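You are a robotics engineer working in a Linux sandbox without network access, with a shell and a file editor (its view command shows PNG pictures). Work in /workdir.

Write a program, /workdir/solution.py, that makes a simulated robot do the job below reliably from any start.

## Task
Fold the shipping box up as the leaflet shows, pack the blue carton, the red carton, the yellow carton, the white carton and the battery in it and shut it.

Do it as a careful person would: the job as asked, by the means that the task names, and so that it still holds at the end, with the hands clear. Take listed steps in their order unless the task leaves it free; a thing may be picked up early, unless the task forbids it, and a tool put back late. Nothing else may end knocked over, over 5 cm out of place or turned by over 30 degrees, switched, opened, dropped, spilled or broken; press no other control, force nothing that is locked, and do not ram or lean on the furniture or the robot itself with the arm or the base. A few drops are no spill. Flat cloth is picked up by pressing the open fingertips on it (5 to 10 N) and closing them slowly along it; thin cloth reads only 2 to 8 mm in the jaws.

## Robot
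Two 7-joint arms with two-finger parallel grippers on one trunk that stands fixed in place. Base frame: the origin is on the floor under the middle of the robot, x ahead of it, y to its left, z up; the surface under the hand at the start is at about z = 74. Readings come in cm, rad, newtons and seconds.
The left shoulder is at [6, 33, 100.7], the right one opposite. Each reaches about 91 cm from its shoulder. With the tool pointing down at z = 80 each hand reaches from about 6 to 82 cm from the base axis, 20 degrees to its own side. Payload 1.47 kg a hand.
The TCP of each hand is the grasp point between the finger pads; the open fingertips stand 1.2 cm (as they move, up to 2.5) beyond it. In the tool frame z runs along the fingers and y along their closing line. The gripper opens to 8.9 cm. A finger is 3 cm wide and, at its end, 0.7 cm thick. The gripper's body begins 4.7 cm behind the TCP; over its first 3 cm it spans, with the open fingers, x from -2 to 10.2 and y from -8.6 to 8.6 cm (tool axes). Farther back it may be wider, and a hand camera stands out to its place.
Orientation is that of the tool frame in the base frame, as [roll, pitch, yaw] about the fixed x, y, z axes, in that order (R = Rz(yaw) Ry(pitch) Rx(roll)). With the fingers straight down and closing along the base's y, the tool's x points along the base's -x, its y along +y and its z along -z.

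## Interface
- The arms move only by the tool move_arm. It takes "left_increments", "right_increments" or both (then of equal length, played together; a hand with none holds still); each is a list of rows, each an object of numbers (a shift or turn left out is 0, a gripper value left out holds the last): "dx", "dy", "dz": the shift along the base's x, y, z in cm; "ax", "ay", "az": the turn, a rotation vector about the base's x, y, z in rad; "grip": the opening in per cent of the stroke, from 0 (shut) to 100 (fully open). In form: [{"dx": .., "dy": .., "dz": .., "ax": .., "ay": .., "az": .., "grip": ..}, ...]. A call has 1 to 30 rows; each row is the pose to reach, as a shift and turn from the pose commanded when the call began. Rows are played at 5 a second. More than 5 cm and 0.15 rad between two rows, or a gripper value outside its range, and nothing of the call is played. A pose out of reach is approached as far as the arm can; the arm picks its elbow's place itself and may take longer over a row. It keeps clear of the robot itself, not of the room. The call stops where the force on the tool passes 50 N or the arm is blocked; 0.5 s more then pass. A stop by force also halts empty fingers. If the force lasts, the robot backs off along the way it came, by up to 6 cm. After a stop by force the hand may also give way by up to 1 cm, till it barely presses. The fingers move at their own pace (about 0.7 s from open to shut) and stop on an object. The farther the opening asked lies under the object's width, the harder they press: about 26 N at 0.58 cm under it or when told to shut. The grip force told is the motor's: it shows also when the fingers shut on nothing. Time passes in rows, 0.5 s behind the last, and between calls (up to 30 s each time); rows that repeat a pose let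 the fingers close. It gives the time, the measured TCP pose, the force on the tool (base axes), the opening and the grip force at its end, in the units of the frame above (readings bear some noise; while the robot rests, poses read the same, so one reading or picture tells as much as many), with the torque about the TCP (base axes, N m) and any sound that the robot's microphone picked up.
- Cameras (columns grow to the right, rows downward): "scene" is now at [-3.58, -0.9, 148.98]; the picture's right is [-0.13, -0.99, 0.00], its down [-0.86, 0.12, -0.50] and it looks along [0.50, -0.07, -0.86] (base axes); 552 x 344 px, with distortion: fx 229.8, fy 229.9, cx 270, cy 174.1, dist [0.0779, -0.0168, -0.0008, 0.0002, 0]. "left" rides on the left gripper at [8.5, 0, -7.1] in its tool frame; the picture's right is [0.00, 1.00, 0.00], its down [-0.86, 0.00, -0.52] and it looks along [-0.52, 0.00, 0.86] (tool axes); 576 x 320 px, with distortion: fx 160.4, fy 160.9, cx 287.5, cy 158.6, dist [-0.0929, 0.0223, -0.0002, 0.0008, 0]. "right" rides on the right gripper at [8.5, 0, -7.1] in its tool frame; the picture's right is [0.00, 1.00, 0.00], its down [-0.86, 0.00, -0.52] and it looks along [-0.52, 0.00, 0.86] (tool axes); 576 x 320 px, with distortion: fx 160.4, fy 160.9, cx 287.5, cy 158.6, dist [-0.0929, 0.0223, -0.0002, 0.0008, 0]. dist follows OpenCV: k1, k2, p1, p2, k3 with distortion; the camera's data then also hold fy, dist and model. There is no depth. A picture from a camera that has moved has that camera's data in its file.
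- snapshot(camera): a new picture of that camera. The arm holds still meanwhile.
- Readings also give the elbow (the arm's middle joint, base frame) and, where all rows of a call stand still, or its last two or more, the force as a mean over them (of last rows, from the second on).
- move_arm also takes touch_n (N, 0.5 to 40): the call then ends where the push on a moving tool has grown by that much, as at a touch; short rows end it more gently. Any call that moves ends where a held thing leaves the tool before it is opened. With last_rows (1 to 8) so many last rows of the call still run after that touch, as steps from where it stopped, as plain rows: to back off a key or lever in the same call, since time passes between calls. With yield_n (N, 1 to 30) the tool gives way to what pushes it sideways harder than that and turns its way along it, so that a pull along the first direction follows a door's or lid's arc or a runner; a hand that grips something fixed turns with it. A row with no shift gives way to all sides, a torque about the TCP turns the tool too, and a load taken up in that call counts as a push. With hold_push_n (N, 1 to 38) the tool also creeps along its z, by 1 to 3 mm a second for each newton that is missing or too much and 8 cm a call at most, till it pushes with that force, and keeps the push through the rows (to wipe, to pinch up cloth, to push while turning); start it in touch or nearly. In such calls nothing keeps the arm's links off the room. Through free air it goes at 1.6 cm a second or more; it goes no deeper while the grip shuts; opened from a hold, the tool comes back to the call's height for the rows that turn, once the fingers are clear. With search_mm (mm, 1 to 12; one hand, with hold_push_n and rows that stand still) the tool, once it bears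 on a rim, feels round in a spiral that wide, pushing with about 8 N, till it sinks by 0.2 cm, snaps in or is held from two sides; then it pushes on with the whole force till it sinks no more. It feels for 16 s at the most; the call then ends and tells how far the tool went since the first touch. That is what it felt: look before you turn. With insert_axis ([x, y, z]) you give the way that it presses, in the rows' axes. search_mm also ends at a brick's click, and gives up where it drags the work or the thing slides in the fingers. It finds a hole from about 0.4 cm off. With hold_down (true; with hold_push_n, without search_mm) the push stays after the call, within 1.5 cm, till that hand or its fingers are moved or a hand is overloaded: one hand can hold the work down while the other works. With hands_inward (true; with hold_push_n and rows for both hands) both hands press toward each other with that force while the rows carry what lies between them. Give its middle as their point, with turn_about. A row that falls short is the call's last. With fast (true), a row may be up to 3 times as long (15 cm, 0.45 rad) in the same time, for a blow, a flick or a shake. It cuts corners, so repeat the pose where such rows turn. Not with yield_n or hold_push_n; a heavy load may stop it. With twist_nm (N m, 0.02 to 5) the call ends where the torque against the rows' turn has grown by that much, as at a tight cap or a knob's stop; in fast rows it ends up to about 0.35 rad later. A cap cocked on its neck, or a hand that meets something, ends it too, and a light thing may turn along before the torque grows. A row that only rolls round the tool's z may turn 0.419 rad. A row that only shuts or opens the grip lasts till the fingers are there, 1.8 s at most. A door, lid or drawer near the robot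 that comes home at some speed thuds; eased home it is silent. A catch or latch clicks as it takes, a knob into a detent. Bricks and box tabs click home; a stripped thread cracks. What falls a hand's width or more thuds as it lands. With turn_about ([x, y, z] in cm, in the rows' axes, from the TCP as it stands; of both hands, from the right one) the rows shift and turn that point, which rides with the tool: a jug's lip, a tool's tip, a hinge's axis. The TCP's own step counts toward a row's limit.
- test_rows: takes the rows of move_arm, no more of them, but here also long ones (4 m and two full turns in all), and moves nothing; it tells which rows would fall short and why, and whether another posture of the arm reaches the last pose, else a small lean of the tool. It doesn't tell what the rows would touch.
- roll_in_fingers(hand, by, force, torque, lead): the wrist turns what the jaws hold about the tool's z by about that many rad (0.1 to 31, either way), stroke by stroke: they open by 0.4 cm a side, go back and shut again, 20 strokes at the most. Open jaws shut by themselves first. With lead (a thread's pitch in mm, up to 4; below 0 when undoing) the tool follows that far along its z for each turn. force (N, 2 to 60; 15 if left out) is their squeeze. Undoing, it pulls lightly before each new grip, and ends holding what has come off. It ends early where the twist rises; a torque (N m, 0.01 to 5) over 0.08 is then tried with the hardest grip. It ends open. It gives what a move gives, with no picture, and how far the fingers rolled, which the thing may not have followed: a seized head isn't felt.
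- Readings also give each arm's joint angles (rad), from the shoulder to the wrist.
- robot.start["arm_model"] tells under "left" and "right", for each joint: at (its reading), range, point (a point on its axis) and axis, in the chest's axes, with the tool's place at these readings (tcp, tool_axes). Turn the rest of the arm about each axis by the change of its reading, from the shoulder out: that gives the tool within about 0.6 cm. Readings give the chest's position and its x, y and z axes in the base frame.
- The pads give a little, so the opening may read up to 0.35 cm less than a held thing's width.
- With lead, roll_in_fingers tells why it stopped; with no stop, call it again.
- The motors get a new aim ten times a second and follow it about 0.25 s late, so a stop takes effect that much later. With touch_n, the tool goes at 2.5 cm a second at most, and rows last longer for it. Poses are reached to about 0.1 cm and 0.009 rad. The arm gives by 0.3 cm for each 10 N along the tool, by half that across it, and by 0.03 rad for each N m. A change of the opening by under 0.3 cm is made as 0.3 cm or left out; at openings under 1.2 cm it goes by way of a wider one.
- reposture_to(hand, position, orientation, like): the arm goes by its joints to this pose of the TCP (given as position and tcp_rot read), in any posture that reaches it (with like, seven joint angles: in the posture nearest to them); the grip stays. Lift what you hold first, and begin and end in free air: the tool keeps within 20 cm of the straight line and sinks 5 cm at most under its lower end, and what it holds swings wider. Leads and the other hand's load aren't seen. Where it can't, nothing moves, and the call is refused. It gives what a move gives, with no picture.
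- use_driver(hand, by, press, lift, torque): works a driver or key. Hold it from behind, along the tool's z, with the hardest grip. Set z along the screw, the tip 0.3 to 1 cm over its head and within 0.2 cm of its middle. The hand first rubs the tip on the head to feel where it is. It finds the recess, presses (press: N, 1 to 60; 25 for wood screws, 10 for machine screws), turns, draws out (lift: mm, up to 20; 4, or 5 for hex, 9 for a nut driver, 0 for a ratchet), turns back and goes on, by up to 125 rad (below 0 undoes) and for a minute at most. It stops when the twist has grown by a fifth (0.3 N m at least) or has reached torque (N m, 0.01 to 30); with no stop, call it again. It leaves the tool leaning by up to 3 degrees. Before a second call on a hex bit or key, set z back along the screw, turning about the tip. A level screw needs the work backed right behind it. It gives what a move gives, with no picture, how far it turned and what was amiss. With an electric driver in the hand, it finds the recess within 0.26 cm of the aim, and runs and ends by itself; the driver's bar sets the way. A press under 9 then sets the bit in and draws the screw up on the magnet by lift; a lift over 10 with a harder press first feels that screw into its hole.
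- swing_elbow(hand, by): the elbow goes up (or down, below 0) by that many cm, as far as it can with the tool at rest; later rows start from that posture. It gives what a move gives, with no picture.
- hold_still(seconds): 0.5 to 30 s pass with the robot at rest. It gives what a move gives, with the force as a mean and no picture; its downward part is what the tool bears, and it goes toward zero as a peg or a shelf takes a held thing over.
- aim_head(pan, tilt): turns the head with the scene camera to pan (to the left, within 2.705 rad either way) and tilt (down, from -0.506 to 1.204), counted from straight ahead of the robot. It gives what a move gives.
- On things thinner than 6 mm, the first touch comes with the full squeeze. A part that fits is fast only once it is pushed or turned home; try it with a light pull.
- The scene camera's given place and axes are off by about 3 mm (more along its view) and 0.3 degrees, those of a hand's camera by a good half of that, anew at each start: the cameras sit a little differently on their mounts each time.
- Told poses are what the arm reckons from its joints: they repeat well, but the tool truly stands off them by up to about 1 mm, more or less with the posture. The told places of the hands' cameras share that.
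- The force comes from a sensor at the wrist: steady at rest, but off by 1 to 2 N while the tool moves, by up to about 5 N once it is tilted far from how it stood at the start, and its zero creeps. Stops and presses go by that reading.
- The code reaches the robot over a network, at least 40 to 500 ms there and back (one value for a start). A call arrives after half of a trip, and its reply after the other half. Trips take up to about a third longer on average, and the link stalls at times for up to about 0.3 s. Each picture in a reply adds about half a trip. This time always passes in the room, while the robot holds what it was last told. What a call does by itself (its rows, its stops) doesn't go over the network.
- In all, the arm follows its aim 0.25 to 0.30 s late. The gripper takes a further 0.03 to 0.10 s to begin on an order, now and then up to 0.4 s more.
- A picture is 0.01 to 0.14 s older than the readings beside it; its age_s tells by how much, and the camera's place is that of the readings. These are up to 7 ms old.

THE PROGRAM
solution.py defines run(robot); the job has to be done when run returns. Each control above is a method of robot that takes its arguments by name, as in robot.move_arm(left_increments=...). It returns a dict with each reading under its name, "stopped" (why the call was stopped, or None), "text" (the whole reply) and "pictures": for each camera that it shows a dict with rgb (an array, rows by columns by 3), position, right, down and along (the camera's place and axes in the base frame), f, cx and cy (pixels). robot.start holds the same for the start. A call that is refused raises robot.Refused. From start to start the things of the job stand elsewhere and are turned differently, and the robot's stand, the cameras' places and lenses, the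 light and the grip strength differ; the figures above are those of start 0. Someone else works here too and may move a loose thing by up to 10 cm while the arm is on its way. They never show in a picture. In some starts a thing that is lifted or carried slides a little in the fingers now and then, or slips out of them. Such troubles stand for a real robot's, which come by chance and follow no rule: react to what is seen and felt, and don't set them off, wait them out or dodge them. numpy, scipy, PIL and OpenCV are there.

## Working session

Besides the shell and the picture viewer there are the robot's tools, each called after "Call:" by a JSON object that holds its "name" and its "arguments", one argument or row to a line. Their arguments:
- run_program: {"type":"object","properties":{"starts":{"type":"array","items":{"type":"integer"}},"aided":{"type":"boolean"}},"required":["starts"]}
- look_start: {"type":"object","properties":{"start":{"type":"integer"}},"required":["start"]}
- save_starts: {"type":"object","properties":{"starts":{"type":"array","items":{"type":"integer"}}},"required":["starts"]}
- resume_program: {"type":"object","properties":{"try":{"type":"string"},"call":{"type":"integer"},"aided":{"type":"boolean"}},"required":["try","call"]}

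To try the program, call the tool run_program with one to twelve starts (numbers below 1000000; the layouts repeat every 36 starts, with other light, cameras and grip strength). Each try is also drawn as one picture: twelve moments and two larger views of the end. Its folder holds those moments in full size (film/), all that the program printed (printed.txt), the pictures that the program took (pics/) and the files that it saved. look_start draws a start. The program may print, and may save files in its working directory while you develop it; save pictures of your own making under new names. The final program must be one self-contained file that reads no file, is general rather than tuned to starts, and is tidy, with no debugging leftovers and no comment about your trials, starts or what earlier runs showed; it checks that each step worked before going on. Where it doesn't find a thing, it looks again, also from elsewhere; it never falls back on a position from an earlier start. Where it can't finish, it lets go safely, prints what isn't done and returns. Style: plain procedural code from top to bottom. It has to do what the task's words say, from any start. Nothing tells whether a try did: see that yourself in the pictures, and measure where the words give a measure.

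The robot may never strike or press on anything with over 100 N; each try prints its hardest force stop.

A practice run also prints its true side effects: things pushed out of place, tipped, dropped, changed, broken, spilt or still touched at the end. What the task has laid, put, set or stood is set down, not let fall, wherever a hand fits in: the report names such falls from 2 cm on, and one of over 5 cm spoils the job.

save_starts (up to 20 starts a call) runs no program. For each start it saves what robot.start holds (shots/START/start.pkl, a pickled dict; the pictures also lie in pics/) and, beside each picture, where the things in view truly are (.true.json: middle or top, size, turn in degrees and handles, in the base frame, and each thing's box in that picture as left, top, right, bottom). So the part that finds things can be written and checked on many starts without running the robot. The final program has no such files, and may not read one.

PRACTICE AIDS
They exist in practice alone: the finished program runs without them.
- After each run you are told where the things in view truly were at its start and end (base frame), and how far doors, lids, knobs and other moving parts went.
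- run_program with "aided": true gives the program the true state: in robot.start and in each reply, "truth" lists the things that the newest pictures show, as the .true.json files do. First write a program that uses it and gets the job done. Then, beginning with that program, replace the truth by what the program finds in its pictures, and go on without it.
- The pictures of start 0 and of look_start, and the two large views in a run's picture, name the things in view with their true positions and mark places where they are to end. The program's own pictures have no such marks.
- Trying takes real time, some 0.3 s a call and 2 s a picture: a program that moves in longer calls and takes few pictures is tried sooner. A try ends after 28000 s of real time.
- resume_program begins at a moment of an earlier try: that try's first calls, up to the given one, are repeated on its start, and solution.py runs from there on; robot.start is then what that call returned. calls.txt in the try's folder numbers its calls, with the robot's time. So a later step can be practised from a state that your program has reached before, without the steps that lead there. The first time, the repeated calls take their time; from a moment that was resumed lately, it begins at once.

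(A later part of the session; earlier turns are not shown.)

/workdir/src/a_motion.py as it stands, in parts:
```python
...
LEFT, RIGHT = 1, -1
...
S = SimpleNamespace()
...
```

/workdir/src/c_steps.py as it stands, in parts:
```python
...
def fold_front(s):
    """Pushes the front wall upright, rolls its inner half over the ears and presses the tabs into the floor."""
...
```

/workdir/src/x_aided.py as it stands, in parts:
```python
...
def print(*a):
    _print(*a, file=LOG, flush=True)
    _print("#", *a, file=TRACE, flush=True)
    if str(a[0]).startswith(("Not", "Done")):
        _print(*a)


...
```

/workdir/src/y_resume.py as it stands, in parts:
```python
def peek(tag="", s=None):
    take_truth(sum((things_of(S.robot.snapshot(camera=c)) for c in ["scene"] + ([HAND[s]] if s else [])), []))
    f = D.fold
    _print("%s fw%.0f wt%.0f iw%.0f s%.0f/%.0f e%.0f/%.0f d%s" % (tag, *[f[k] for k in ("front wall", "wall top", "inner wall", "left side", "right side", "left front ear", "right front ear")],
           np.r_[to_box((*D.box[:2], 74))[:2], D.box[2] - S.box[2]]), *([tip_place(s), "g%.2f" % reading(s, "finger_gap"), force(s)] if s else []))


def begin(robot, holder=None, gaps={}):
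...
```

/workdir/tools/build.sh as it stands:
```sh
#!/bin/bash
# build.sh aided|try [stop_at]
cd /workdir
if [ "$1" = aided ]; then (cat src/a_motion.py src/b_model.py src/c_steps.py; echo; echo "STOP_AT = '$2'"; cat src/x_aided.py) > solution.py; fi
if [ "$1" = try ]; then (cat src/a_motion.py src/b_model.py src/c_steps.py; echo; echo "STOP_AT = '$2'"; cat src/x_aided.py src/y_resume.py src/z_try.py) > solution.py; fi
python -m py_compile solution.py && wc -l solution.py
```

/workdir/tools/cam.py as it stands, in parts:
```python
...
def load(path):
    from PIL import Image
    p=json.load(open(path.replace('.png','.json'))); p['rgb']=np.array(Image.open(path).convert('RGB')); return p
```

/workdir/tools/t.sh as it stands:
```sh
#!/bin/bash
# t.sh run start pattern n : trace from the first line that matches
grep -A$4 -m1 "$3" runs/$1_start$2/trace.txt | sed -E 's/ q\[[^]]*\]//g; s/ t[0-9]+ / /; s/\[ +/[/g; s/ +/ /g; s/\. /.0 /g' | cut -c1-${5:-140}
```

Call:
{"name": "run_program", "arguments": {
  "starts": [1,16,25,7,9,32],
  "aided": true
}}

```text
start 1: the program ran to its end; ended at 255 s after 107 calls; force stops 0; side effects: none; picture: runs/052_start1/film.png
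truly, at the start (base frame, cm): shipping box middle [39.2, -0.3, 74.1], turned -75.0 degrees; carton middle [61.1, -28.6, 75.0], turned -139.0 degrees; shipping box inside top [39.4, -0.3, 74.3], turned -75.0 degrees; carton middle [34.1, 17.8, 75.0], turned 42.0 degrees; carton middle [45.3, -27.7, 74.9], turned -95.0 degrees; carton middle [63.1, 23.3, 75.0], turned -21.0 degrees; battery middle [55.0, 22.0, 74.8], turned -170.0 degrees; shipping box right back ear middle [51.4, -9.0, 74.1], turned to 0.0 degrees (shut 90.0, open 0.0); shipping box right side middle [42.2, -11.5, 74.1], turned to 0.0 degrees (shut 90.0, open 0.0); polish bottle middle [39.2, 32.0, 78.4], turned -90.0 degrees; shipping box right lid wing middle [60.2, -5.6, 74.1], turned to 0.0 degrees (shut 90.0, open 0.0); shipping box right front ear middle [32.8, -14.0, 74.1], turned to -0.0 degrees (shut 90.0, open 0.0); oil bottle middle [39.2, 38.5, 77.8], turned -90.0 degrees; shipping box left back ear middle [45.4, 13.3, 74.1], turned to 0.0 degrees (shut 90.0, open 0.0); duster middle [54.8, 36.1, 76.0], its own corners [[48.4, 43.3, 76.8], [53.5, 35.3, 74.1], [51.8, 30.9, 75.9], [60.0, 44.0, 74.1]], 26% lying open; shipping box left lid wing middle [54.8, 14.7, 74.1], turned to 0.0 degrees (shut 90.0, open 0.0)
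truly, at the end (base frame, cm): shipping box middle [51.6, -27.0, 76.1], turned -143.0 degrees; carton middle [61.1, -28.6, 75.0], turned -139.0 degrees; shipping box inside top [51.7, -27.1, 76.3], turned -143.0 degrees; carton middle [33.9, 18.2, 75.0], turned 40.0 degrees; carton middle [63.1, 23.3, 75.0], turned -21.0 degrees; battery middle [55.0, 22.0, 74.8], turned -170.0 degrees; shipping box inner wall middle [46.1, -20.0, 81.2], turned to 73.2 degrees (shut 90.0, open 0.0); shipping box right front ear middle [42.0, -25.7, 78.8], turned to 89.7 degrees (shut 90.0, open 0.0); shipping box wall top middle [45.0, -18.5, 79.6], turned to 31.6 degrees (shut 90.0, open 0.0); shipping box front wall middle [46.1, -19.9, 77.7], turned to 43.4 degrees (shut 90.0, open 0.0); shipping box right side middle [43.9, -32.8, 78.3], turned to 79.1 degrees (shut 90.0, open 0.0); shipping box left front ear middle [52.7, -17.5, 79.1], turned to 90.3 degrees (shut 90.0, open 0.0); shipping box left side middle [59.2, -21.2, 78.7], turned to 78.8 degrees (shut 90.0, open 0.0); shipping box right back ear middle [49.7, -40.4, 78.5], turned to -0.6 degrees (shut 90.0, open 0.0); shipping box back wall middle [57.4, -34.6, 76.2], turned to -2.6 degrees (shut 90.0, open 0.0); shipping box left back ear middle [64.9, -28.7, 78.8], turned to -0.1 degrees (shut 90.0, open 0.0)
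truly, parts that move: shipping box right back ear turns from 90 (shut) to 0 (open) degrees: 0 at the start, -0.7 to 0.1 on the way, -0.6 at the end; shipping box right side turns from 90 (shut) to 0 (open) degrees: 0 at the start, 0 to 134.6 on the way, 79.1 at the end; shipping box right lid wing turns from 90 (shut) to 0 (open) degrees: 0 at the start, 0 to 0 on the way, 0 at the end; shipping box right front ear turns from 90 (shut) to 0 (open) degrees: -0 at the start, -0.7 to 166.1 on the way, 89.7 at the end; shipping box left back ear turns from 90 (shut) to 0 (open) degrees: 0 at the start, -0.1 to 0.1 on the way, -0.1 at the end; shipping box left lid wing turns from 90 (shut) to 0 (open) degrees: 0 at the start, 0 to 0.6 on the way, 0.6 at the end; shipping box left side turns from 90 (shut) to 0 (open) degrees: 0 at the start, 0 to 134 on the way, 78.8 at the end; shipping box left front ear turns from 90 (shut) to 0 (open) degrees: -0 at the start, -0 to 167.2 on the way, 90.3 at the end
Not finished: CRASH

start 16: the program ran to its end; ended at 203 s after 105 calls; force stops 0; side effects: order box inner is still touched; order box right side is still touched; picture: runs/052_start16/film.png
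truly, at the start (base frame, cm): shipping box middle [61.1, -19.6, 74.1], turned -98.0 degrees; carton middle [47.2, -36.5, 75.0], turned -163.0 degrees; shipping box inside top [61.3, -19.6, 74.3], turned -98.0 degrees; carton middle [58.4, 5.7, 75.0], turned -1.0 degrees; carton middle [64.0, -38.1, 74.9], turned -13.0 degrees; carton middle [62.8, 16.4, 75.0], turned -34.0 degrees; battery middle [72.4, 9.0, 74.8], turned -35.0 degrees; shipping box inner wall middle [46.2, -17.5, 74.1], turned to 0.0 degrees (shut 90.0, open 0.0); shipping box right front ear middle [49.8, -29.7, 74.1], turned to -0.0 degrees (shut 90.0, open 0.0); shipping box wall top middle [48.9, -17.9, 74.1], turned to -0.0 degrees (shut 90.0, open 0.0); shipping box front wall middle [51.6, -18.3, 74.1], turned to -0.0 degrees (shut 90.0, open 0.0); shipping box left front ear middle [53.1, -6.8, 74.1], turned to -0.0 degrees (shut 90.0, open 0.0); polish bottle middle [49.2, 27.0, 78.4], turned -90.0 degrees; shipping box right side middle [59.5, -31.1, 74.1], turned to 0.0 degrees (shut 90.0, open 0.0); pick tin middle [42.2, 30.5, 75.4], turned -90.0 degrees; shipping box left side middle [62.7, -8.1, 74.1], turned to 0.0 degrees (shut 90.0, open 0.0)
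truly, at the end (base frame, cm): shipping box middle [61.0, -18.8, 74.1], turned -98.0 degrees; carton middle [47.2, -36.5, 75.0], turned -163.0 degrees; shipping box inside top [61.2, -18.8, 74.3], turned -98.0 degrees; carton middle [58.4, 5.7, 75.0], turned -1.0 degrees; carton middle [64.0, -38.1, 74.9], turned -13.0 degrees; carton middle [62.8, 16.4, 75.0], turned -34.0 degrees; battery middle [72.4, 9.0, 74.8], turned -35.0 degrees; shipping box right side middle [59.7, -27.7, 76.6], turned to 91.5 degrees (shut 90.0, open 0.0); shipping box inner wall middle [52.2, -17.5, 81.8], turned to 4.1 degrees (shut 90.0, open 0.0); shipping box right back ear middle [69.1, -29.2, 76.5], turned to -1.2 degrees (shut 90.0, open 0.0); shipping box wall top middle [52.6, -17.5, 79.1], turned to 4.9 degrees (shut 90.0, open 0.0); shipping box front wall middle [53.3, -17.6, 76.5], turned to 74.0 degrees (shut 90.0, open 0.0); shipping box right front ear middle [53.7, -23.9, 76.5], turned to 96.7 degrees (shut 90.0, open 0.0); shipping box left front ear middle [55.5, -11.1, 77.1], turned to 95.3 degrees (shut 90.0, open 0.0); shipping box back wall middle [70.5, -20.1, 74.2], turned to 0.1 degrees (shut 90.0, open 0.0); shipping box left side middle [62.4, -9.2, 76.5], turned to 78.9 degrees (shut 90.0, open 0.0)
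truly, parts that move: shipping box inner wall turns from 90 (shut) to 0 (open) degrees: 0 at the start, 0 to 7 on the way, 4.1 at the end; shipping box right front ear turns from 90 (shut) to 0 (open) degrees: -0 at the start, -1.3 to 166.6 on the way, 96.7 at the end; shipping box wall top turns from 90 (shut) to 0 (open) degrees: -0 at the start, -0 to 8.2 on the way, 4.9 at the end; shipping box front wall turns from 90 (shut) to 0 (open) degrees: -0 at the start, -0 to 74.6 on the way, 74 at the end; shipping box left front ear turns from 90 (shut) to 0 (open) degrees: -0 at the start, -1.6 to 166.1 on the way, 95.3 at the end; shipping box right side turns from 90 (shut) to 0 (open) degrees: 0 at the start, 0 to 134.9 on the way, 91.5 at the end; shipping box left side turns from 90 (shut) to 0 (open) degrees: 0 at the start, 0 to 135.1 on the way, 78.9 at the end; shipping box left back ear turns from 90 (shut) to 0 (open) degrees: 0 at the start, -1.6 to 0.1 on the way, -1.3 at the end
Not finished: CRASH

start 25: the program ran to its end; ended at 378 s after 181 calls; force stops 0; side effects: order box front is still touched; order box inner is still touched; picture: runs/052_start25/film.png
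truly, at the start (base frame, cm): shipping box middle [51.0, -5.0, 74.1], turned -129.0 degrees; carton middle [42.9, -26.2, 75.0], turned -157.0 degrees; shipping box inside top [51.1, -5.1, 74.3], turned -129.0 degrees; carton middle [56.3, 17.3, 75.0], turned -71.0 degrees; carton middle [65.5, -37.3, 74.9], turned -112.0 degrees; carton middle [66.7, 11.2, 75.0], turned -55.0 degrees; battery middle [40.5, 22.6, 74.8], turned -14.0 degrees; shipping box right back ear middle [51.0, -19.9, 74.1], turned to 0.0 degrees (shut 90.0, open 0.0); polish bottle middle [44.2, 32.0, 78.4], turned -90.0 degrees; shipping box right side middle [43.6, -13.9, 74.1], turned to 0.0 degrees (shut 90.0, open 0.0); shipping box left front ear middle [50.8, 10.2, 74.1], turned to -0.0 degrees (shut 90.0, open 0.0); shipping box inner wall middle [39.4, 4.6, 74.1], turned to 0.0 degrees (shut 90.0, open 0.0); shipping box wall top middle [41.5, 2.9, 74.1], turned to -0.0 degrees (shut 90.0, open 0.0); shipping box right lid wing middle [58.9, -25.1, 74.1], turned to 0.0 degrees (shut 90.0, open 0.0); shipping box front wall middle [43.6, 1.1, 74.1], turned to -0.0 degrees (shut 90.0, open 0.0); shipping box right front ear middle [36.1, -7.7, 74.1], turned to -0.0 degrees (shut 90.0, open 0.0)
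truly, at the end (base frame, cm): shipping box middle [43.1, -0.4, 74.1], turned -110.0 degrees; carton middle [42.9, -26.2, 75.0], turned -157.0 degrees; shipping box inside top [43.3, -0.5, 74.3], turned -110.0 degrees; carton middle [56.3, 17.3, 75.0], turned -71.0 degrees; carton middle [65.5, -37.3, 74.9], turned -112.0 degrees; carton middle [66.7, 11.2, 75.0], turned -55.0 degrees; battery middle [40.5, 22.6, 74.8], turned -14.0 degrees; shipping box wall top middle [36.7, 1.9, 79.0], turned to 80.0 degrees (shut 90.0, open 0.0); shipping box inner wall middle [37.0, 1.8, 76.7], turned to 100.5 degrees (shut 90.0, open 0.0); shipping box front wall middle [36.4, 2.0, 76.6], turned to 89.6 degrees (shut 90.0, open 0.0); shipping box left side middle [46.2, 8.2, 76.6], turned to 89.6 degrees (shut 90.0, open 0.0); shipping box left back ear middle [51.5, 3.4, 76.6], turned to 94.6 degrees (shut 90.0, open 0.0); shipping box right side middle [40.0, -9.0, 76.6], turned to 90.6 degrees (shut 90.0, open 0.0); shipping box back wall middle [51.7, -3.5, 75.5], turned to 34.4 degrees (shut 90.0, open 0.0); shipping box right back ear middle [47.2, -8.7, 76.5], turned to 94.6 degrees (shut 90.0, open 0.0); shipping box right lid wing middle [55.4, -16.0, 80.8], turned to 1.4 degrees (shut 90.0, open 0.0)
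truly, parts that move: shipping box right back ear turns from 90 (shut) to 0 (open) degrees: 0 at the start, -1.3 to 165.3 on the way, 94.6 at the end; shipping box right side turns from 90 (shut) to 0 (open) degrees: 0 at the start, 0 to 134.9 on the way, 90.6 at the end; shipping box left front ear turns from 90 (shut) to 0 (open) degrees: -0 at the start, -0.1 to 169 on the way, 89.6 at the end; shipping box inner wall turns from 90 (shut) to 0 (open) degrees: 0 at the start, 0 to 135.9 on the way, 100.5 at the end; shipping box wall top turns from 90 (shut) to 0 (open) degrees: -0 at the start, -0 to 85.6 on the way, 80 at the end; shipping box right lid wing turns from 90 (shut) to 0 (open) degrees: 0 at the start, 0 to 5.6 on the way, 1.4 at the end; shipping box front wall turns from 90 (shut) to 0 (open) degrees: -0 at the start, -0 to 90.6 on the way, 89.6 at the end; shipping box right front ear turns from 90 (shut) to 0 (open) degrees: -0 at the start, -1.3 to 166.4 on the way, 89.6 at the end
Not finished: gave up at folding the lid's flap.

start 7: the program ran to its end; ended at 272 s after 126 calls; force stops 0; side effects: order box front is still touched; order box roll is still touched; order box inner is still touched; picture: runs/052_start7/film.png
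truly, at the start (base frame, cm): shipping box middle [49.6, 9.2, 74.1], turned -61.0 degrees; carton middle [41.6, -10.6, 75.0], turned 95.0 degrees; shipping box inside top [49.8, 9.3, 74.3], turned -61.0 degrees; carton middle [53.6, 40.9, 75.0], turned 24.0 degrees; carton middle [55.4, -10.4, 74.9], turned -123.0 degrees; carton middle [50.1, 32.5, 75.0], turned 30.0 degrees; battery middle [39.6, 32.9, 74.8], turned -67.0 degrees; shipping box right front ear middle [46.6, -5.6, 74.1], turned to -0.0 degrees (shut 90.0, open 0.0); shipping box right side middle [55.2, -0.9, 74.1], turned to 0.0 degrees (shut 90.0, open 0.0); shipping box front wall middle [41.2, 4.6, 74.1], turned to -0.0 degrees (shut 90.0, open 0.0); shipping box wall top middle [38.8, 3.3, 74.1], turned to -0.0 degrees (shut 90.0, open 0.0); shipping box inner wall middle [36.5, 2.0, 74.1], turned to 0.0 degrees (shut 90.0, open 0.0); polish bottle middle [44.2, 47.0, 78.4], turned -90.0 degrees; shipping box right back ear middle [63.5, 3.7, 74.1], turned to 0.0 degrees (shut 90.0, open 0.0); shipping box back wall middle [58.0, 13.8, 74.1], turned to -0.0 degrees (shut 90.0, open 0.0); shipping box left front ear middle [35.5, 14.7, 74.1], turned to -0.0 degrees (shut 90.0, open 0.0)
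truly, at the end (base frame, cm): shipping box middle [50.3, 8.9, 74.2], turned -61.0 degrees; carton middle [41.7, -10.9, 75.0], turned 95.0 degrees; shipping box inside top [50.4, 9.0, 74.4], turned -61.0 degrees; carton middle [53.6, 40.9, 75.0], turned 24.0 degrees; carton middle [55.4, -10.4, 74.9], turned -123.0 degrees; carton middle [50.1, 32.5, 75.0], turned 30.0 degrees; battery middle [39.6, 32.9, 74.8], turned -67.0 degrees; shipping box wall top middle [44.1, 5.5, 79.4], turned to 3.1 degrees (shut 90.0, open 0.0); shipping box inner wall middle [46.0, 6.5, 78.9], turned to 108.7 degrees (shut 90.0, open 0.0); shipping box front wall middle [44.0, 5.4, 76.7], turned to 90.3 degrees (shut 90.0, open 0.0); shipping box right front ear middle [48.5, 0.6, 76.6], turned to 116.0 degrees (shut 90.0, open 0.0); shipping box left side middle [45.7, 17.2, 76.6], turned to 81.9 degrees (shut 90.0, open 0.0); shipping box left front ear middle [41.2, 11.4, 77.1], turned to 91.2 degrees (shut 90.0, open 0.0); shipping box right side middle [54.7, 1.0, 76.6], turned to 92.3 degrees (shut 90.0, open 0.0); shipping box left back ear middle [54.0, 21.8, 76.5], turned to -0.2 degrees (shut 90.0, open 0.0); shipping box back wall middle [58.6, 13.5, 74.1], turned to 0.6 degrees (shut 90.0, open 0.0)
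truly, parts that move: shipping box right front ear turns from 90 (shut) to 0 (open) degrees: -0 at the start, -0.4 to 168.5 on the way, 116 at the end; shipping box right side turns from 90 (shut) to 0 (open) degrees: 0 at the start, 0 to 134.4 on the way, 92.3 at the end; shipping box front wall turns from 90 (shut) to 0 (open) degrees: -0 at the start, -0.3 to 90.6 on the way, 90.3 at the end; shipping box wall top turns from 90 (shut) to 0 (open) degrees: -0 at the start, -0 to 51.9 on the way, 3.1 at the end; shipping box inner wall turns from 90 (shut) to 0 (open) degrees: 0 at the start, 0 to 129.7 on the way, 108.7 at the end; shipping box right back ear turns from 90 (shut) to 0 (open) degrees: 0 at the start, -0.4 to 0.1 on the way, -0.3 at the end; shipping box back wall turns from 90 (shut) to 0 (open) degrees: -0 at the start, -0.5 to 2.4 on the way, 0.6 at the end; shipping box left front ear turns from 90 (shut) to 0 (open) degrees: -0 at the start, -0.3 to 167.4 on the way, 91.2 at the end
Not finished: CRASH

start 9: the program ran to its end; ended at 473 s after 229 calls; force stops 0; side effects: order box front is still touched; order box inner is still touched; picture: runs/052_start9/film.png
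truly, at the start (base frame, cm): shipping box middle [56.4, 6.2, 74.1], turned -110.0 degrees; carton middle [82.9, -14.2, 75.0], turned -161.0 degrees; shipping box inside top [56.5, 6.2, 74.3], turned -110.0 degrees; carton middle [53.8, 28.4, 75.0], turned 128.0 degrees; carton middle [69.8, -17.3, 74.9], turned -58.0 degrees; carton middle [49.7, 36.7, 75.0], turned 21.0 degrees; battery middle [66.1, 23.1, 74.8], turned 52.0 degrees; shipping box inner wall middle [42.3, 11.4, 74.1], turned to 0.0 degrees (shut 90.0, open 0.0); shipping box left front ear middle [51.2, 20.4, 74.1], turned to -0.0 degrees (shut 90.0, open 0.0); shipping box wall top middle [44.8, 10.5, 74.1], turned to -0.0 degrees (shut 90.0, open 0.0); shipping box front wall middle [47.4, 9.5, 74.1], turned to -0.0 degrees (shut 90.0, open 0.0); polish bottle middle [49.2, 42.0, 78.4], turned -90.0 degrees; shipping box left side middle [60.3, 17.1, 74.1], turned to 0.0 degrees (shut 90.0, open 0.0); pick tin middle [42.2, 45.5, 75.4], turned -90.0 degrees; shipping box right front ear middle [43.3, -1.3, 74.1], turned to -0.0 degrees (shut 90.0, open 0.0); oil bottle middle [49.2, 48.5, 77.8], turned -90.0 degrees
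truly, at the end (base frame, cm): shipping box middle [46.4, -0.2, 74.1], turned -110.0 degrees; carton middle [82.9, -14.2, 75.0], turned -161.0 degrees; shipping box inside top [46.5, -0.3, 74.3], turned -110.0 degrees; carton middle [53.8, 28.4, 75.0], turned 128.0 degrees; carton middle [69.8, -17.3, 74.9], turned -58.0 degrees; carton middle [49.7, 36.7, 75.0], turned 21.0 degrees; battery middle [66.1, 23.1, 74.8], turned 52.0 degrees; shipping box wall top middle [39.9, 2.1, 79.0], turned to 81.8 degrees (shut 90.0, open 0.0); shipping box inner wall middle [40.2, 2.0, 76.7], turned to 98.7 degrees (shut 90.0, open 0.0); shipping box front wall middle [39.6, 2.2, 76.6], turned to 89.6 degrees (shut 90.0, open 0.0); shipping box left side middle [49.5, 8.3, 76.6], turned to 91.0 degrees (shut 90.0, open 0.0); shipping box left back ear middle [54.7, 3.6, 76.5], turned to 96.0 degrees (shut 90.0, open 0.0); shipping box right side middle [43.3, -8.8, 76.6], turned to 90.9 degrees (shut 90.0, open 0.0); shipping box back wall middle [55.0, -3.3, 75.5], turned to 34.8 degrees (shut 90.0, open 0.0); shipping box right back ear middle [50.4, -8.5, 76.5], turned to 94.8 degrees (shut 90.0, open 0.0); shipping box right lid wing middle [58.6, -15.8, 80.9], turned to 1.4 degrees (shut 90.0, open 0.0)
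truly, parts that move: shipping box inner wall turns from 90 (shut) to 0 (open) degrees: 0 at the start, 0 to 132.8 on the way, 98.7 at the end; shipping box left front ear turns from 90 (shut) to 0 (open) degrees: -0 at the start, -1.3 to 166.3 on the way, 89.6 at the end; shipping box wall top turns from 90 (shut) to 0 (open) degrees: -0 at the start, -0 to 87.4 on the way, 81.8 at the end; shipping box front wall turns from 90 (shut) to 0 (open) degrees: -0 at the start, -0 to 90.7 on the way, 89.6 at the end; shipping box left side turns from 90 (shut) to 0 (open) degrees: 0 at the start, 0 to 134.9 on the way, 91 at the end; shipping box right front ear turns from 90 (shut) to 0 (open) degrees: -0 at the start, -0.1 to 166.3 on the way, 89.6 at the end; shipping box left back ear turns from 90 (shut) to 0 (open) degrees: 0 at the start, -1.3 to 166.5 on the way, 96 at the end; shipping box right back ear turns from 90 (shut) to 0 (open) degrees: 0 at the start, -0.2 to 165.4 on the way, 94.8 at the end
Not finished: gave up at folding the lid's flap.

start 32: the program ran to its end; ended at 315 s after 143 calls; force stops 1, the hardest at 58 N; side effects: none; picture: runs/052_start32/film.png
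truly, at the start (base frame, cm): shipping box middle [45.2, -9.6, 74.1], turned -75.0 degrees; carton middle [52.3, -27.6, 75.0], turned 83.0 degrees; shipping box inside top [45.3, -9.5, 74.3], turned -75.0 degrees; carton middle [34.5, 16.2, 75.0], turned -21.0 degrees; carton middle [67.7, -31.6, 74.9], turned 130.0 degrees; carton middle [45.7, 11.2, 75.0], turned -62.0 degrees; battery middle [48.6, 19.4, 74.8], turned -135.0 degrees; shipping box left back ear middle [51.2, 4.1, 74.1], turned to 0.0 degrees (shut 90.0, open 0.0); shipping box left side middle [42.1, 1.6, 74.1], turned to 0.0 degrees (shut 90.0, open 0.0); polish bottle middle [39.2, 32.0, 78.4], turned -90.0 degrees; shipping box right front ear middle [38.8, -23.3, 74.1], turned to -0.0 degrees (shut 90.0, open 0.0); shipping box right side middle [48.2, -20.7, 74.1], turned to 0.0 degrees (shut 90.0, open 0.0); shipping box left lid wing middle [60.6, 5.6, 74.1], turned to 0.0 degrees (shut 90.0, open 0.0); shipping box left front ear middle [32.7, -1.0, 74.1], turned to -0.0 degrees (shut 90.0, open 0.0); shipping box front wall middle [35.9, -12.1, 74.1], turned to -0.0 degrees (shut 90.0, open 0.0); oil bottle middle [39.2, 38.5, 77.8], turned -90.0 degrees
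truly, at the end (base frame, cm): shipping box middle [46.9, -10.0, 74.2], turned -75.0 degrees; carton middle [52.3, -27.6, 75.0], turned 83.0 degrees; shipping box inside top [47.0, -10.0, 74.3], turned -75.0 degrees; carton middle [34.5, 16.2, 75.0], turned -21.0 degrees; carton middle [67.7, -31.6, 74.9], turned 130.0 degrees; carton middle [45.7, 11.2, 75.0], turned -62.0 degrees; battery middle [48.6, 19.4, 74.8], turned -135.0 degrees; shipping box left back ear middle [53.6, 1.7, 76.5], turned to -0.4 degrees (shut 90.0, open 0.0); shipping box left side middle [44.4, -0.7, 76.5], turned to 78.8 degrees (shut 90.0, open 0.0); shipping box right side middle [49.3, -19.3, 76.5], turned to 79.5 degrees (shut 90.0, open 0.0); shipping box right front ear middle [42.3, -18.2, 77.0], turned to 95.8 degrees (shut 90.0, open 0.0); shipping box left front ear middle [38.5, -5.3, 77.1], turned to 89.3 degrees (shut 90.0, open 0.0); shipping box inner wall middle [38.1, -12.4, 80.3], turned to 75.6 degrees (shut 90.0, open 0.0); shipping box right back ear middle [58.6, -16.9, 76.5], turned to -1.0 degrees (shut 90.0, open 0.0); shipping box wall top middle [36.9, -12.7, 78.2], turned to 1.4 degrees (shut 90.0, open 0.0); shipping box left lid wing middle [62.4, 5.0, 74.2], turned to 0.9 degrees (shut 90.0, open 0.0)
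truly, parts that move: shipping box left back ear turns from 90 (shut) to 0 (open) degrees: 0 at the start, -0.4 to 0.1 on the way, -0.4 at the end; shipping box left side turns from 90 (shut) to 0 (open) degrees: 0 at the start, 0 to 134.4 on the way, 78.8 at the end; shipping box right front ear turns from 90 (shut) to 0 (open) degrees: -0 at the start, -2.1 to 165.7 on the way, 95.8 at the end; shipping box right side turns from 90 (shut) to 0 (open) degrees: 0 at the start, 0 to 135.4 on the way, 79.5 at the end; shipping box left lid wing turns from 90 (shut) to 0 (open) degrees: 0 at the start, 0 to 1 on the way, 0.9 at the end; shipping box left front ear turns from 90 (shut) to 0 (open) degrees: -0 at the start, -0.4 to 166.7 on the way, 89.3 at the end; shipping box front wall turns from 90 (shut) to 0 (open) degrees: -0 at the start, -0 to 91.7 on the way, 51.7 at the end; shipping box back wall turns from 90 (shut) to 0 (open) degrees: -0 at the start, -0.9 to 2.5 on the way, -0 at the end
Not finished: gave up at locking the front wall.
```

```bash
cd /workdir; for s in 1 16 25 7 9 32; do echo "--- $s"; sed -n '/raising the front/,$p' runs/052_start$s/log.txt | grep -v "^    \|^  File\|^$\|Traceback\|During" | cut -c1-170 | head -42; done
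```

```text
--- 1
== raising the front wall  (call 72, t=165)
   box 38.8 -0.9 15 ls=92 lfe=96 rs=79 rfe=96
   box 38.8 -0.9 15 fw=32 iw=51 ls=92 lfe=97 rs=79 rfe=96
== locking the front wall  (call 91, t=208)
locking the front wall: the inner wall is not down against the front wall
   box 39.0 -15.1 90 fw=91 wt=59 iw=121 ls=88 lfe=90 rs=88 rfe=90
== folding in the left back ear  (call 101, t=236)
folding in the left back ear: the fingers missed the front wall
   NOTE c107 park: right hand out of reach, approached as far as the arm can: row 8 (row 8: joint 7 at its end (1 is at the shoulder); short by 0.8 cm and 0.14 rad)
<run_path>.Snag: an arm fell short of its pose
Not finished: CRASH
--- 16
== raising the front wall  (call 93, t=182)
   box 60.9 -18.8 -8 ls=79 lfe=95 rs=91 rfe=97
   NOTE c104 lift_front: left hand out of reach, approached as far as the arm can: row 6 (row 6: the arm would meet the other arm; short by 1.6 cm and 0.14 rad)
raising the front wall: an arm fell short of its pose
   NOTE c105 back_off: left hand out of reach, approached as far as the arm can: row 2 (row 2: the arm would meet the other arm; short by 0.4 cm and 0.0 rad)
<run_path>.Snag: an arm fell short of its pose
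<run_path>.Snag: an arm fell short of its pose
Not finished: CRASH
--- 25
== raising the front wall  (call 73, t=144)
   box 50.9 -4.4 -39 ls=79 lfe=96 rs=92 rfe=97
   box 51.0 -4.4 -39 fw=32 iw=51 ls=79 lfe=96 rs=91 rfe=97
== locking the front wall  (call 92, t=180)
   NOTE c95 fold_front: stopped in row 5 (left hand): the held thing left the tool
   NOTE c102 seat_tabs: heard: click, click
   box 51.1 -4.4 -39 fw=89 wt=84 iw=95 ls=89 lfe=90 rs=89 rfe=97
== folding in the left back ear  (call 109, t=216)
   box 51.3 -4.4 -39 fw=90 wt=84 iw=96 ls=89 lfe=90 rs=89 rfe=97
   box 45.0 0.7 -39 fw=90 wt=84 iw=96 ls=89 lfe=90 rs=89 rfe=97
   box 45.0 0.7 -39 fw=90 wt=84 iw=97 ls=90 lfe=90 lbe=95 rs=89 rfe=97
== folding in the right back ear  (call 128, t=245)
   box 45.1 0.7 -39 fw=90 wt=82 iw=98 ls=90 lfe=90 lbe=95 rs=89 rfe=97
   box 45.1 0.7 -39 fw=90 wt=82 iw=98 ls=90 lfe=90 lbe=95 rs=91 rfe=97 rbe=95
== raising the back wall  (call 146, t=281)
   box 43.1 -0.4 -20 fw=90 wt=81 iw=99 bw=42 ls=90 lfe=90 lbe=95 rs=91 rfe=97 rbe=95
== folding the lid's flap  (call 157, t=302)
   box 43.1 -0.4 -20 fw=90 wt=81 iw=100 bw=42 ls=90 lfe=90 lbe=95 rs=91 rfe=97 rbe=95
== folding the lid's flap  (call 165, t=324)
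   box 43.1 -0.4 -20 fw=90 wt=80 iw=100 bw=38 ls=90 lfe=90 lbe=95 rs=91 rfe=97 rbe=95
== folding the lid's flap  (call 173, t=350)
   box 43.1 -0.4 -20 fw=90 wt=80 iw=100 bw=34 ls=90 lfe=90 lbe=95 rs=91 rfe=97 rbe=95
Not finished: gave up at folding the lid's flap.
--- 7
== raising the front wall  (call 72, t=152)
   box 49.4 8.6 29 ls=91 lfe=96 rs=79 rfe=97
   box 49.5 8.6 29 fw=32 iw=50 ls=91 lfe=96 rs=79 rfe=97
== locking the front wall  (call 91, t=190)
locking the front wall: the inner wall is not down against the front wall
   box 49.9 8.8 29 fw=51 wt=24 iw=74 ls=79 lfe=96 rs=79 rfe=88
== locking the front wall  (call 101, t=215)
   box 50.0 8.9 29 fw=51 wt=24 iw=73 ls=91 lfe=88 rs=79 rfe=88
   NOTE c107 fold_front: stopped in row 8 (right hand): the held thing left the tool
locking the front wall: the inner wall jams
   box 49.9 8.7 29 fw=51 wt=25 iw=74 ls=79 lfe=88 rs=79 rfe=97
== locking the front wall  (call 116, t=243)
   box 49.9 8.7 29 fw=51 wt=25 iw=73 ls=91 lfe=88 rs=79 rfe=97
locking the front wall: the inner wall is not down against the front wall
   NOTE c126 back_off: right hand out of reach, approached as far as the arm can: row 1 (row 1: the arm can't take that pose from this posture; short by 0.0 cm and 0.052 
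<run_path>.Snag: the inner wall is not down against the front wall
<run_path>.Snag: an arm fell short of its pose
Not finished: CRASH
--- 9
== raising the front wall  (call 75, t=148)
   box 56.3 6.6 -19 ls=79 lfe=96 rs=91 rfe=98
   box 56.3 6.7 -19 fw=32 iw=51 ls=79 lfe=96 rs=91 rfe=98
== locking the front wall  (call 94, t=185)
locking the front wall: the inner wall is not down against the front wall
   box 56.2 6.9 -19 fw=32 iw=72 ls=79 lfe=88 rs=79 rfe=94
== locking the front wall  (call 105, t=212)
   box 56.3 6.9 -19 fw=49 iw=72 ls=79 lfe=88 rs=91 rfe=94
   NOTE c111 fold_front: stopped in row 8 (left hand): the held thing left the tool
locking the front wall: the inner wall is not down against the front wall
   box 56.3 7.3 -19 fw=49 iw=76 ls=79 lfe=88 rs=79 rfe=90
== locking the front wall  (call 120, t=241)
   box 56.4 7.3 -19 fw=51 iw=76 ls=79 lfe=88 rs=91 rfe=90
locking the front wall: the inner wall jams
   box 56.5 7.5 -19 fw=51 iw=76 ls=79 lfe=96 rs=79 rfe=90
== locking the front wall  (call 133, t=270)
   box 56.7 7.6 -19 fw=50 wt=13 iw=76 ls=79 lfe=96 rs=91 rfe=90
   NOTE c139 fold_front: stopped in row 8 (left hand): the held thing left the tool
   NOTE c142 fold_front: stopped in row 10 (left hand): the held thing left the tool
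   NOTE c150 seat_tabs: heard: click, click
   box 56.6 7.5 -19 fw=89 wt=86 iw=93 ls=91 lfe=90 rs=91 rfe=90
== folding in the left back ear  (call 157, t=313)
   box 56.7 7.5 -19 fw=90 wt=86 iw=95 ls=91 lfe=90 rs=91 rfe=90
   box 47.3 10.9 -18 fw=90 wt=86 iw=95 ls=91 lfe=90 rs=91 rfe=90
   box 47.3 10.8 -19 fw=90 wt=85 iw=95 ls=91 lfe=90 lbe=96 rs=91 rfe=90
== folding in the right back ear  (call 176, t=343)
   box 47.4 10.8 -19 fw=90 wt=84 iw=97 ls=91 lfe=90 lbe=96 rs=91 rfe=90
   box 47.4 10.8 -19 fw=90 wt=83 iw=97 ls=91 lfe=90 lbe=96 rs=91 rfe=90 rbe=95
== raising the back wall  (call 194, t=378)
   box 46.4 -0.2 -20 fw=90 wt=83 iw=98 bw=43 ls=91 lfe=90 lbe=96 rs=91 rfe=90 rbe=95
== folding the lid's flap  (call 205, t=401)
   box 46.4 -0.2 -20 fw=90 wt=82 iw=98 bw=41 ls=91 lfe=90 lbe=96 rs=91 rfe=90 rbe=95
== folding the lid's flap  (call 213, t=423)
   box 46.4 -0.2 -20 fw=90 wt=82 iw=98 bw=38 ls=91 lfe=90 lbe=96 rs=91 rfe=90 rbe=95
== folding the lid's flap  (call 221, t=450)
   box 46.4 -0.2 -20 fw=90 wt=82 iw=99 bw=35 ls=91 lfe=90 lbe=96 rs=91 rfe=90 rbe=95
Not finished: gave up at folding the lid's flap.
--- 32
== raising the front wall  (call 73, t=157)
   box 44.9 -10.1 15 ls=92 lfe=96 rs=80 rfe=95
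   box 45.0 -10.3 15 fw=31 iw=51 ls=91 lfe=96 rs=80 rfe=95
== locking the front wall  (call 92, t=196)
locking the front wall: the inner wall jams
   box 44.6 -10.5 15 fw=31 iw=76 ls=79 lfe=86 rs=80 rfe=87
== locking the front wall  (call 101, t=220)
   box 44.7 -10.4 15 fw=48 iw=76 ls=92 lfe=90 rs=80 rfe=87
   NOTE c108 fold_front: stopped in row 7 (right hand): the force on the tool passed its limit at 58 N (the readings are from after the stop)
locking the front wall: stopped in row 7 (right hand): the force on the tool passed its limit at 58 N (the readings are from after the stop); the commanded pose is now th
   box 45.7 -10.1 15 fw=52 iw=76 ls=79 lfe=88 rs=80 rfe=94
== locking the front wall  (call 114, t=247)
   box 45.7 -10.1 15 fw=52 iw=76 ls=92 lfe=88 rs=80 rfe=94
locking the front wall: the inner wall is not down against the front wall
   box 46.3 -10.1 15 fw=52 iw=76 ls=79 lfe=89 rs=80 rfe=96
== locking the front wall  (call 129, t=281)
   box 46.3 -10.1 15 fw=51 iw=76 ls=91 lfe=89 rs=80 rfe=96
locking the front wall: the inner wall is not down against the front wall
   box 46.9 -10.0 15 fw=51 iw=76 ls=79 lfe=89 rs=80 rfe=96
Not finished: gave up at locking the front wall.
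```

```bash
cd /workdir; for s in 1 7 9 32 25; do echo "-- $s"; tools/t.sh 052 $s "locking the front" 5 150; done; python - <<'EOF'
import pickle,glob
for f in sorted(glob.glob('/workdir/runs/052_start25/look*.pkl'))[-4:]:
    d=pickle.load(open(f,'rb')); print(d['tag'],sorted(set(t['name'][13:] for t in d['truth'] if 'now' in t)))
EOF
```

```text
-- 1
# == locking the front wall (call 91, t=208)
c92 fold_front/637 [2.7 9.1 0.8] g0.27 F[1.1 0.6 6.5] | [-6.7 -1.4 5.9] g5.00 F[-1.1 1.3 1.3]
c93 fold_front/639 [2.7 9.1 0.8] g0.27 F[0.8 0.7 7.0 ] | [-5.5 -1.4 4.5] g3.92 F[6.5 -2.5 14.2]
c94 fold_front/639 [2.7 9.1 0.8] g0.27 F[1.3 -1.3 6.0 ] | [-6.1 -1.4 3.3] g2.97 F[2.0 -3.3 23.2]
c95 fold_front/643 [2.7 9.1 0.8] g0.27 F[0.8 -0.5 7.6] | [-6.3 -1.4 2.4] g1.89 F[2.4 -2.4 13.6]
# locking the front wall: the inner wall is not down against the front wall
-- 7
# == locking the front wall (call 91, t=190)
c92 fold_front/637 [2.7 9.1 0.8] g0.29 F[0.2 -0.3 7.1] | [-6.7 -1.6 5.9] g4.99 F[-0.5 0.2 1.2]
c93 fold_front/639 [2.7 9.1 0.8] g0.29 F[0.3 -0.3 6.9] | [-5.7 -1.5 4.6] g3.92 F[3.1 -1.9 10.5]
c94 fold_front/639 [2.7 9.1 0.8] g0.29 F[0.7 -1.1 6.6] | [-6.2 -1.5 3.5] g2.75 F[-0.4 -2.8 16.4]
c95 fold_front/643 [2.6 9.1 0.8] g0.29 F[0.3 -0.4 6.9] | [-6.4 -1.5 2.6] g1.65 F[0.6 -0.4 11.9]
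# locking the front wall: the inner wall is not down against the front wall
-- 9
# == locking the front wall (call 94, t=185)
c95 fold_front/637 [-6.7 1.5 5.9] g4.99 F[-0.9 0.4 1.4] | [2.8 -9.1 0.9] g0.27 F[0.9 -0.8 7.7]
c96 fold_front/639 [-5.6 1.5 4.7] g3.86 F[3.6 0.2 11.0 ] | [2.8 -9.1 0.9] g0.27 F[0.8 -0.5 7.6]
c97 fold_front/639 [-6.1 1.5 3.6] g2.96 F[1.1 1.0 17.7] | [2.8 -9.1 0.9] g0.27 F[1.4 0.2 7.6]
c98 fold_front/643 [-6.0 1.4 3.2] g2.50 F[2.7 1.7 21.2] | [2.7 -9.1 0.9] g0.27 F[1.6 0.3 7.2]
# locking the front wall: the inner wall is not down against the front wall
-- 32
# == locking the front wall (call 92, t=196)
c93 fold_front/637 [2.6 9.1 1.1] g0.27 F[-0.1 0.1 10.2] | [-6.7 -1.5 5.9] g5.02 F[-1.3 -1.0 0.7]
c94 fold_front/639 [2.6 9.1 1.2] g0.27 F[0.7 -0.3 8.9] | [-6.0 -1.5 4.2] g3.72 F[0.6 -2.0 4.0 ]
c95 fold_front/639 [2.6 9.1 1.1] g0.27 F[0.4 -0.8 10.0 ] | [-6.0 -1.5 3.1] g3.12 F[-5.4 -5.7 29.7]
# locking the front wall: the inner wall jams
c96 back_off/999 [2.6 9.3 8.5] g1.79 F[-0.2 0.1 -0.3] | [-6.1 -1.4 3.0 ] g2.70 F[2.4 -3.1 12.4]
-- 25
# == locking the front wall (call 92, t=180)
c93 fold_front/637 [-6.7 1.5 5.9] g5.00 F[-0.6 0.8 1.6] | [2.6 -9.1 0.9] g0.28 F[0.1 0.3 7.7]
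c94 fold_front/639 [-5.7 1.5 4.6] g3.92 F[2.3 -0.0 10.0 ] | [2.6 -9.1 0.9] g0.28 F[0.1 -0.0 9.0 ]
# NOTE c95 fold_front: stopped in row 5 (left hand): the held thing left the tool
c95 fold_front/639 [-6.1 1.4 3.2] g2.92 F[0.0 -0.2 0.2] | [2.5 -9.1 0.9] g0.28 F[0.2 0.8 1.2]
c96 play/215 [-6.2 1.5 3.1] g2.88 F[3.7 -1.5 2.8] | [2.5 -9.0 0.9] g0.28 F[-2.6 0.5 7.0 ]
raising the back wall ['back wall', 'front wall', 'inner wall', 'left back ear', 'left side', 'right back ear', 'right lid wing', 'right side', 'wall top']
folding the lid's flap ['back wall', 'front wall', 'inner wall', 'left back ear', 'left side', 'right back ear', 'right lid wing', 'right side', 'wall top']
folding the lid's flap ['back wall', 'front wall', 'inner wall', 'left back ear', 'left side', 'right back ear', 'right lid wing', 'right side', 'wall top']
folding the lid's flap ['back wall', 'front wall', 'inner wall', 'left back ear', 'left side', 'right back ear', 'right lid wing', 'right side', 'wall top']
```

```bash
cd /workdir; ls runs/047_start13/pics | grep right.png | tail -5; python - <<'EOF'
from PIL import Image
import glob
fs=sorted(glob.glob('/workdir/runs/047_start13/pics/*_right.png'))
sel=[fs[-5],fs[-4],fs[-3],fs[-1]]
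W=Image.new('RGB',(1400,900))
for i,f in enumerate(sel):
    im=Image.open(f).crop((148,60,428,240)).resize((700,450),Image.LANCZOS)
    W.paste(im,((i%2)*700,(i//2)*450))
W.save('/workdir/view/a.png')
EOF
```

```text
146_right.png
149_right.png
152_right.png
155_right.png
158_right.png
```

View /workdir/view/a.png

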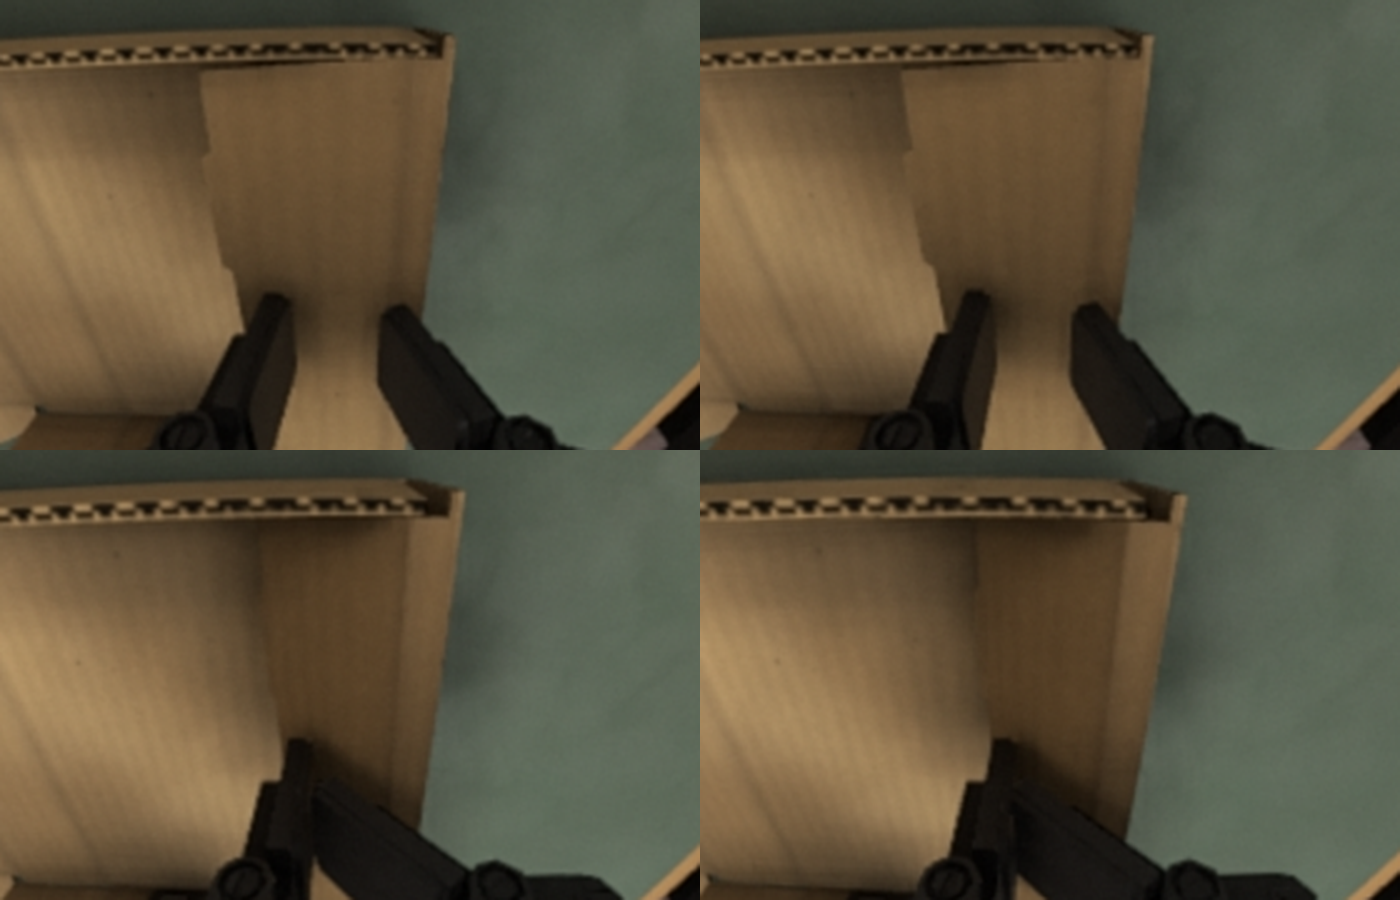

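```bash
cd /workdir; cat > src/z_try.py <<'EOF'


def trial(robot):
    s = RIGHT
    begin(robot, (LEFT, hold_side))
    S.fold.update({"front wall": 32, "wall top": 2, "inner wall": 51})
    real = globals()["play"]
    def spy(*a, **k):
        r = real(*a, **k); peek("", s); return r
    globals()["play"] = spy
    fold_front(s)
EOF
tools/build.sh try
```

```text
1264 solution.py
```

Call:
{"name": "resume_program", "arguments": {
  "try": "052_start1",
  "call": 91,
  "aided": true
}}

```text
start 1: the program ran to its end; ended at 229 s after 13 calls; force stops 0; side effects: order box front is still touched; order box inner is still touched; order box left side is still touched; picture: runs/053_start1/film.png
truly, at the start (base frame, cm): shipping box middle [39.2, -0.3, 74.1], turned -75.0 degrees; carton middle [61.1, -28.6, 75.0], turned -139.0 degrees; shipping box inside top [39.4, -0.3, 74.3], turned -75.0 degrees; carton middle [34.1, 17.8, 75.0], turned 42.0 degrees; carton middle [45.3, -27.7, 74.9], turned -95.0 degrees; carton middle [63.1, 23.3, 75.0], turned -21.0 degrees; battery middle [55.0, 22.0, 74.8], turned -170.0 degrees; shipping box right back ear middle [51.4, -9.0, 74.1], turned to 0.0 degrees (shut 90.0, open 0.0); shipping box right side middle [42.2, -11.5, 74.1], turned to 0.0 degrees (shut 90.0, open 0.0); polish bottle middle [39.2, 32.0, 78.4], turned -90.0 degrees; shipping box right lid wing middle [60.2, -5.6, 74.1], turned to 0.0 degrees (shut 90.0, open 0.0); shipping box right front ear middle [32.8, -14.0, 74.1], turned to -0.0 degrees (shut 90.0, open 0.0); oil bottle middle [39.2, 38.5, 77.8], turned -90.0 degrees; shipping box left back ear middle [45.4, 13.3, 74.1], turned to 0.0 degrees (shut 90.0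, open 0.0); duster middle [54.8, 36.1, 76.0], its own corners [[48.4, 43.3, 76.8], [53.5, 35.3, 74.1], [51.8, 30.9, 75.9], [60.0, 44.0, 74.1]], 26% lying open; shipping box left lid wing middle [54.8, 14.7, 74.1], turned to 0.0 degrees (shut 90.0, open 0.0)
truly, at the end (base frame, cm): shipping box middle [38.8, -0.9, 74.1], turned -75.0 degrees; carton middle [61.1, -28.6, 75.0], turned -139.0 degrees; shipping box inside top [39.0, -0.9, 74.3], turned -75.0 degrees; carton middle [33.9, 18.2, 75.0], turned 40.0 degrees; carton middle [45.3, -27.7, 74.9], turned -95.0 degrees; carton middle [63.1, 23.3, 75.0], turned -21.0 degrees; battery middle [55.0, 22.0, 74.8], turned -170.0 degrees; shipping box wall top middle [31.4, -2.9, 79.3], turned to 2.5 degrees (shut 90.0, open 0.0); shipping box inner wall middle [33.3, -2.4, 78.3], turned to 125.9 degrees (shut 90.0, open 0.0); shipping box left side middle [36.5, 7.8, 76.6], turned to 92.1 degrees (shut 90.0, open 0.0); shipping box front wall middle [31.7, -2.8, 76.6], turned to 84.6 degrees (shut 90.0, open 0.0); shipping box right front ear middle [33.8, -8.8, 76.6], turned to 89.2 degrees (shut 90.0, open 0.0); shipping box left back ear middle [45.7, 10.3, 76.5], turned to -0.1 degrees (shut 90.0, open 0.0); shipping box left front ear middle [30.9, 3.3, 76.4], turned to 94.7 degrees (shut 90.0, open 0.0); shipping box right side middle [41.2, -9.8, 76.6], turned to 88.8 degrees (shut 90.0, open 0.0); shipping box back wall middle [48.1, 1.6, 74.2], turned to 0.0 degrees (shut 90.0, open 0.0)
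truly, parts that move: shipping box right back ear turns from 90 (shut) to 0 (open) degrees: 0 at the start, -0.7 to 0.1 on the way, -0.7 at the end; shipping box right side turns from 90 (shut) to 0 (open) degrees: 0 at the start, 0 to 134.6 on the way, 88.8 at the end; shipping box right lid wing turns from 90 (shut) to 0 (open) degrees: 0 at the start, 0 to 0 on the way, 0 at the end; shipping box right front ear turns from 90 (shut) to 0 (open) degrees: -0 at the start, -0.7 to 166.1 on the way, 89.2 at the end; shipping box left back ear turns from 90 (shut) to 0 (open) degrees: 0 at the start, -0.1 to 0.1 on the way, -0.1 at the end; shipping box left lid wing turns from 90 (shut) to 0 (open) degrees: 0 at the start, 0 to 0.6 on the way, 0.6 at the end; shipping box left side turns from 90 (shut) to 0 (open) degrees: 0 at the start, 0 to 134 on the way, 92.1 at the end; shipping box left front ear turns from 90 (shut) to 0 (open) degrees: -0 at the start, -0 to 167.2 on the way, 94.7 at the end
 fw83 wt6 iw77 s92/79 e97/96 d[0. 0. 0.] [-6.7 -1.5  5.9] g5.00 [-0.4  0.8  1.8]
 fw82 wt10 iw106 s91/87 e97/95 d[0. 0. 0.] [-5.6 -1.4  4.5] g3.92 [ 6.5 -1.5 14.7]
 fw84 wt2 iw126 s92/89 e95/89 d[0. 0. 0.] [-6.1 -1.4  3.4] g3.08 [ 2.1 -3.9 25.2]
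Traceback (most recent call last):
  File "solution.py", line 1240, in run
    trial(robot)
    ~~~~~^^^^^^^
  File "solution.py", line 1264, in trial
    fold_front(s)
    ~~~~~~~~~~^^^
  File "solution.py", line 641, in fold_front
    raise Snag("the inner wall jams")
<run_path>.Snag: the inner wall jams
```

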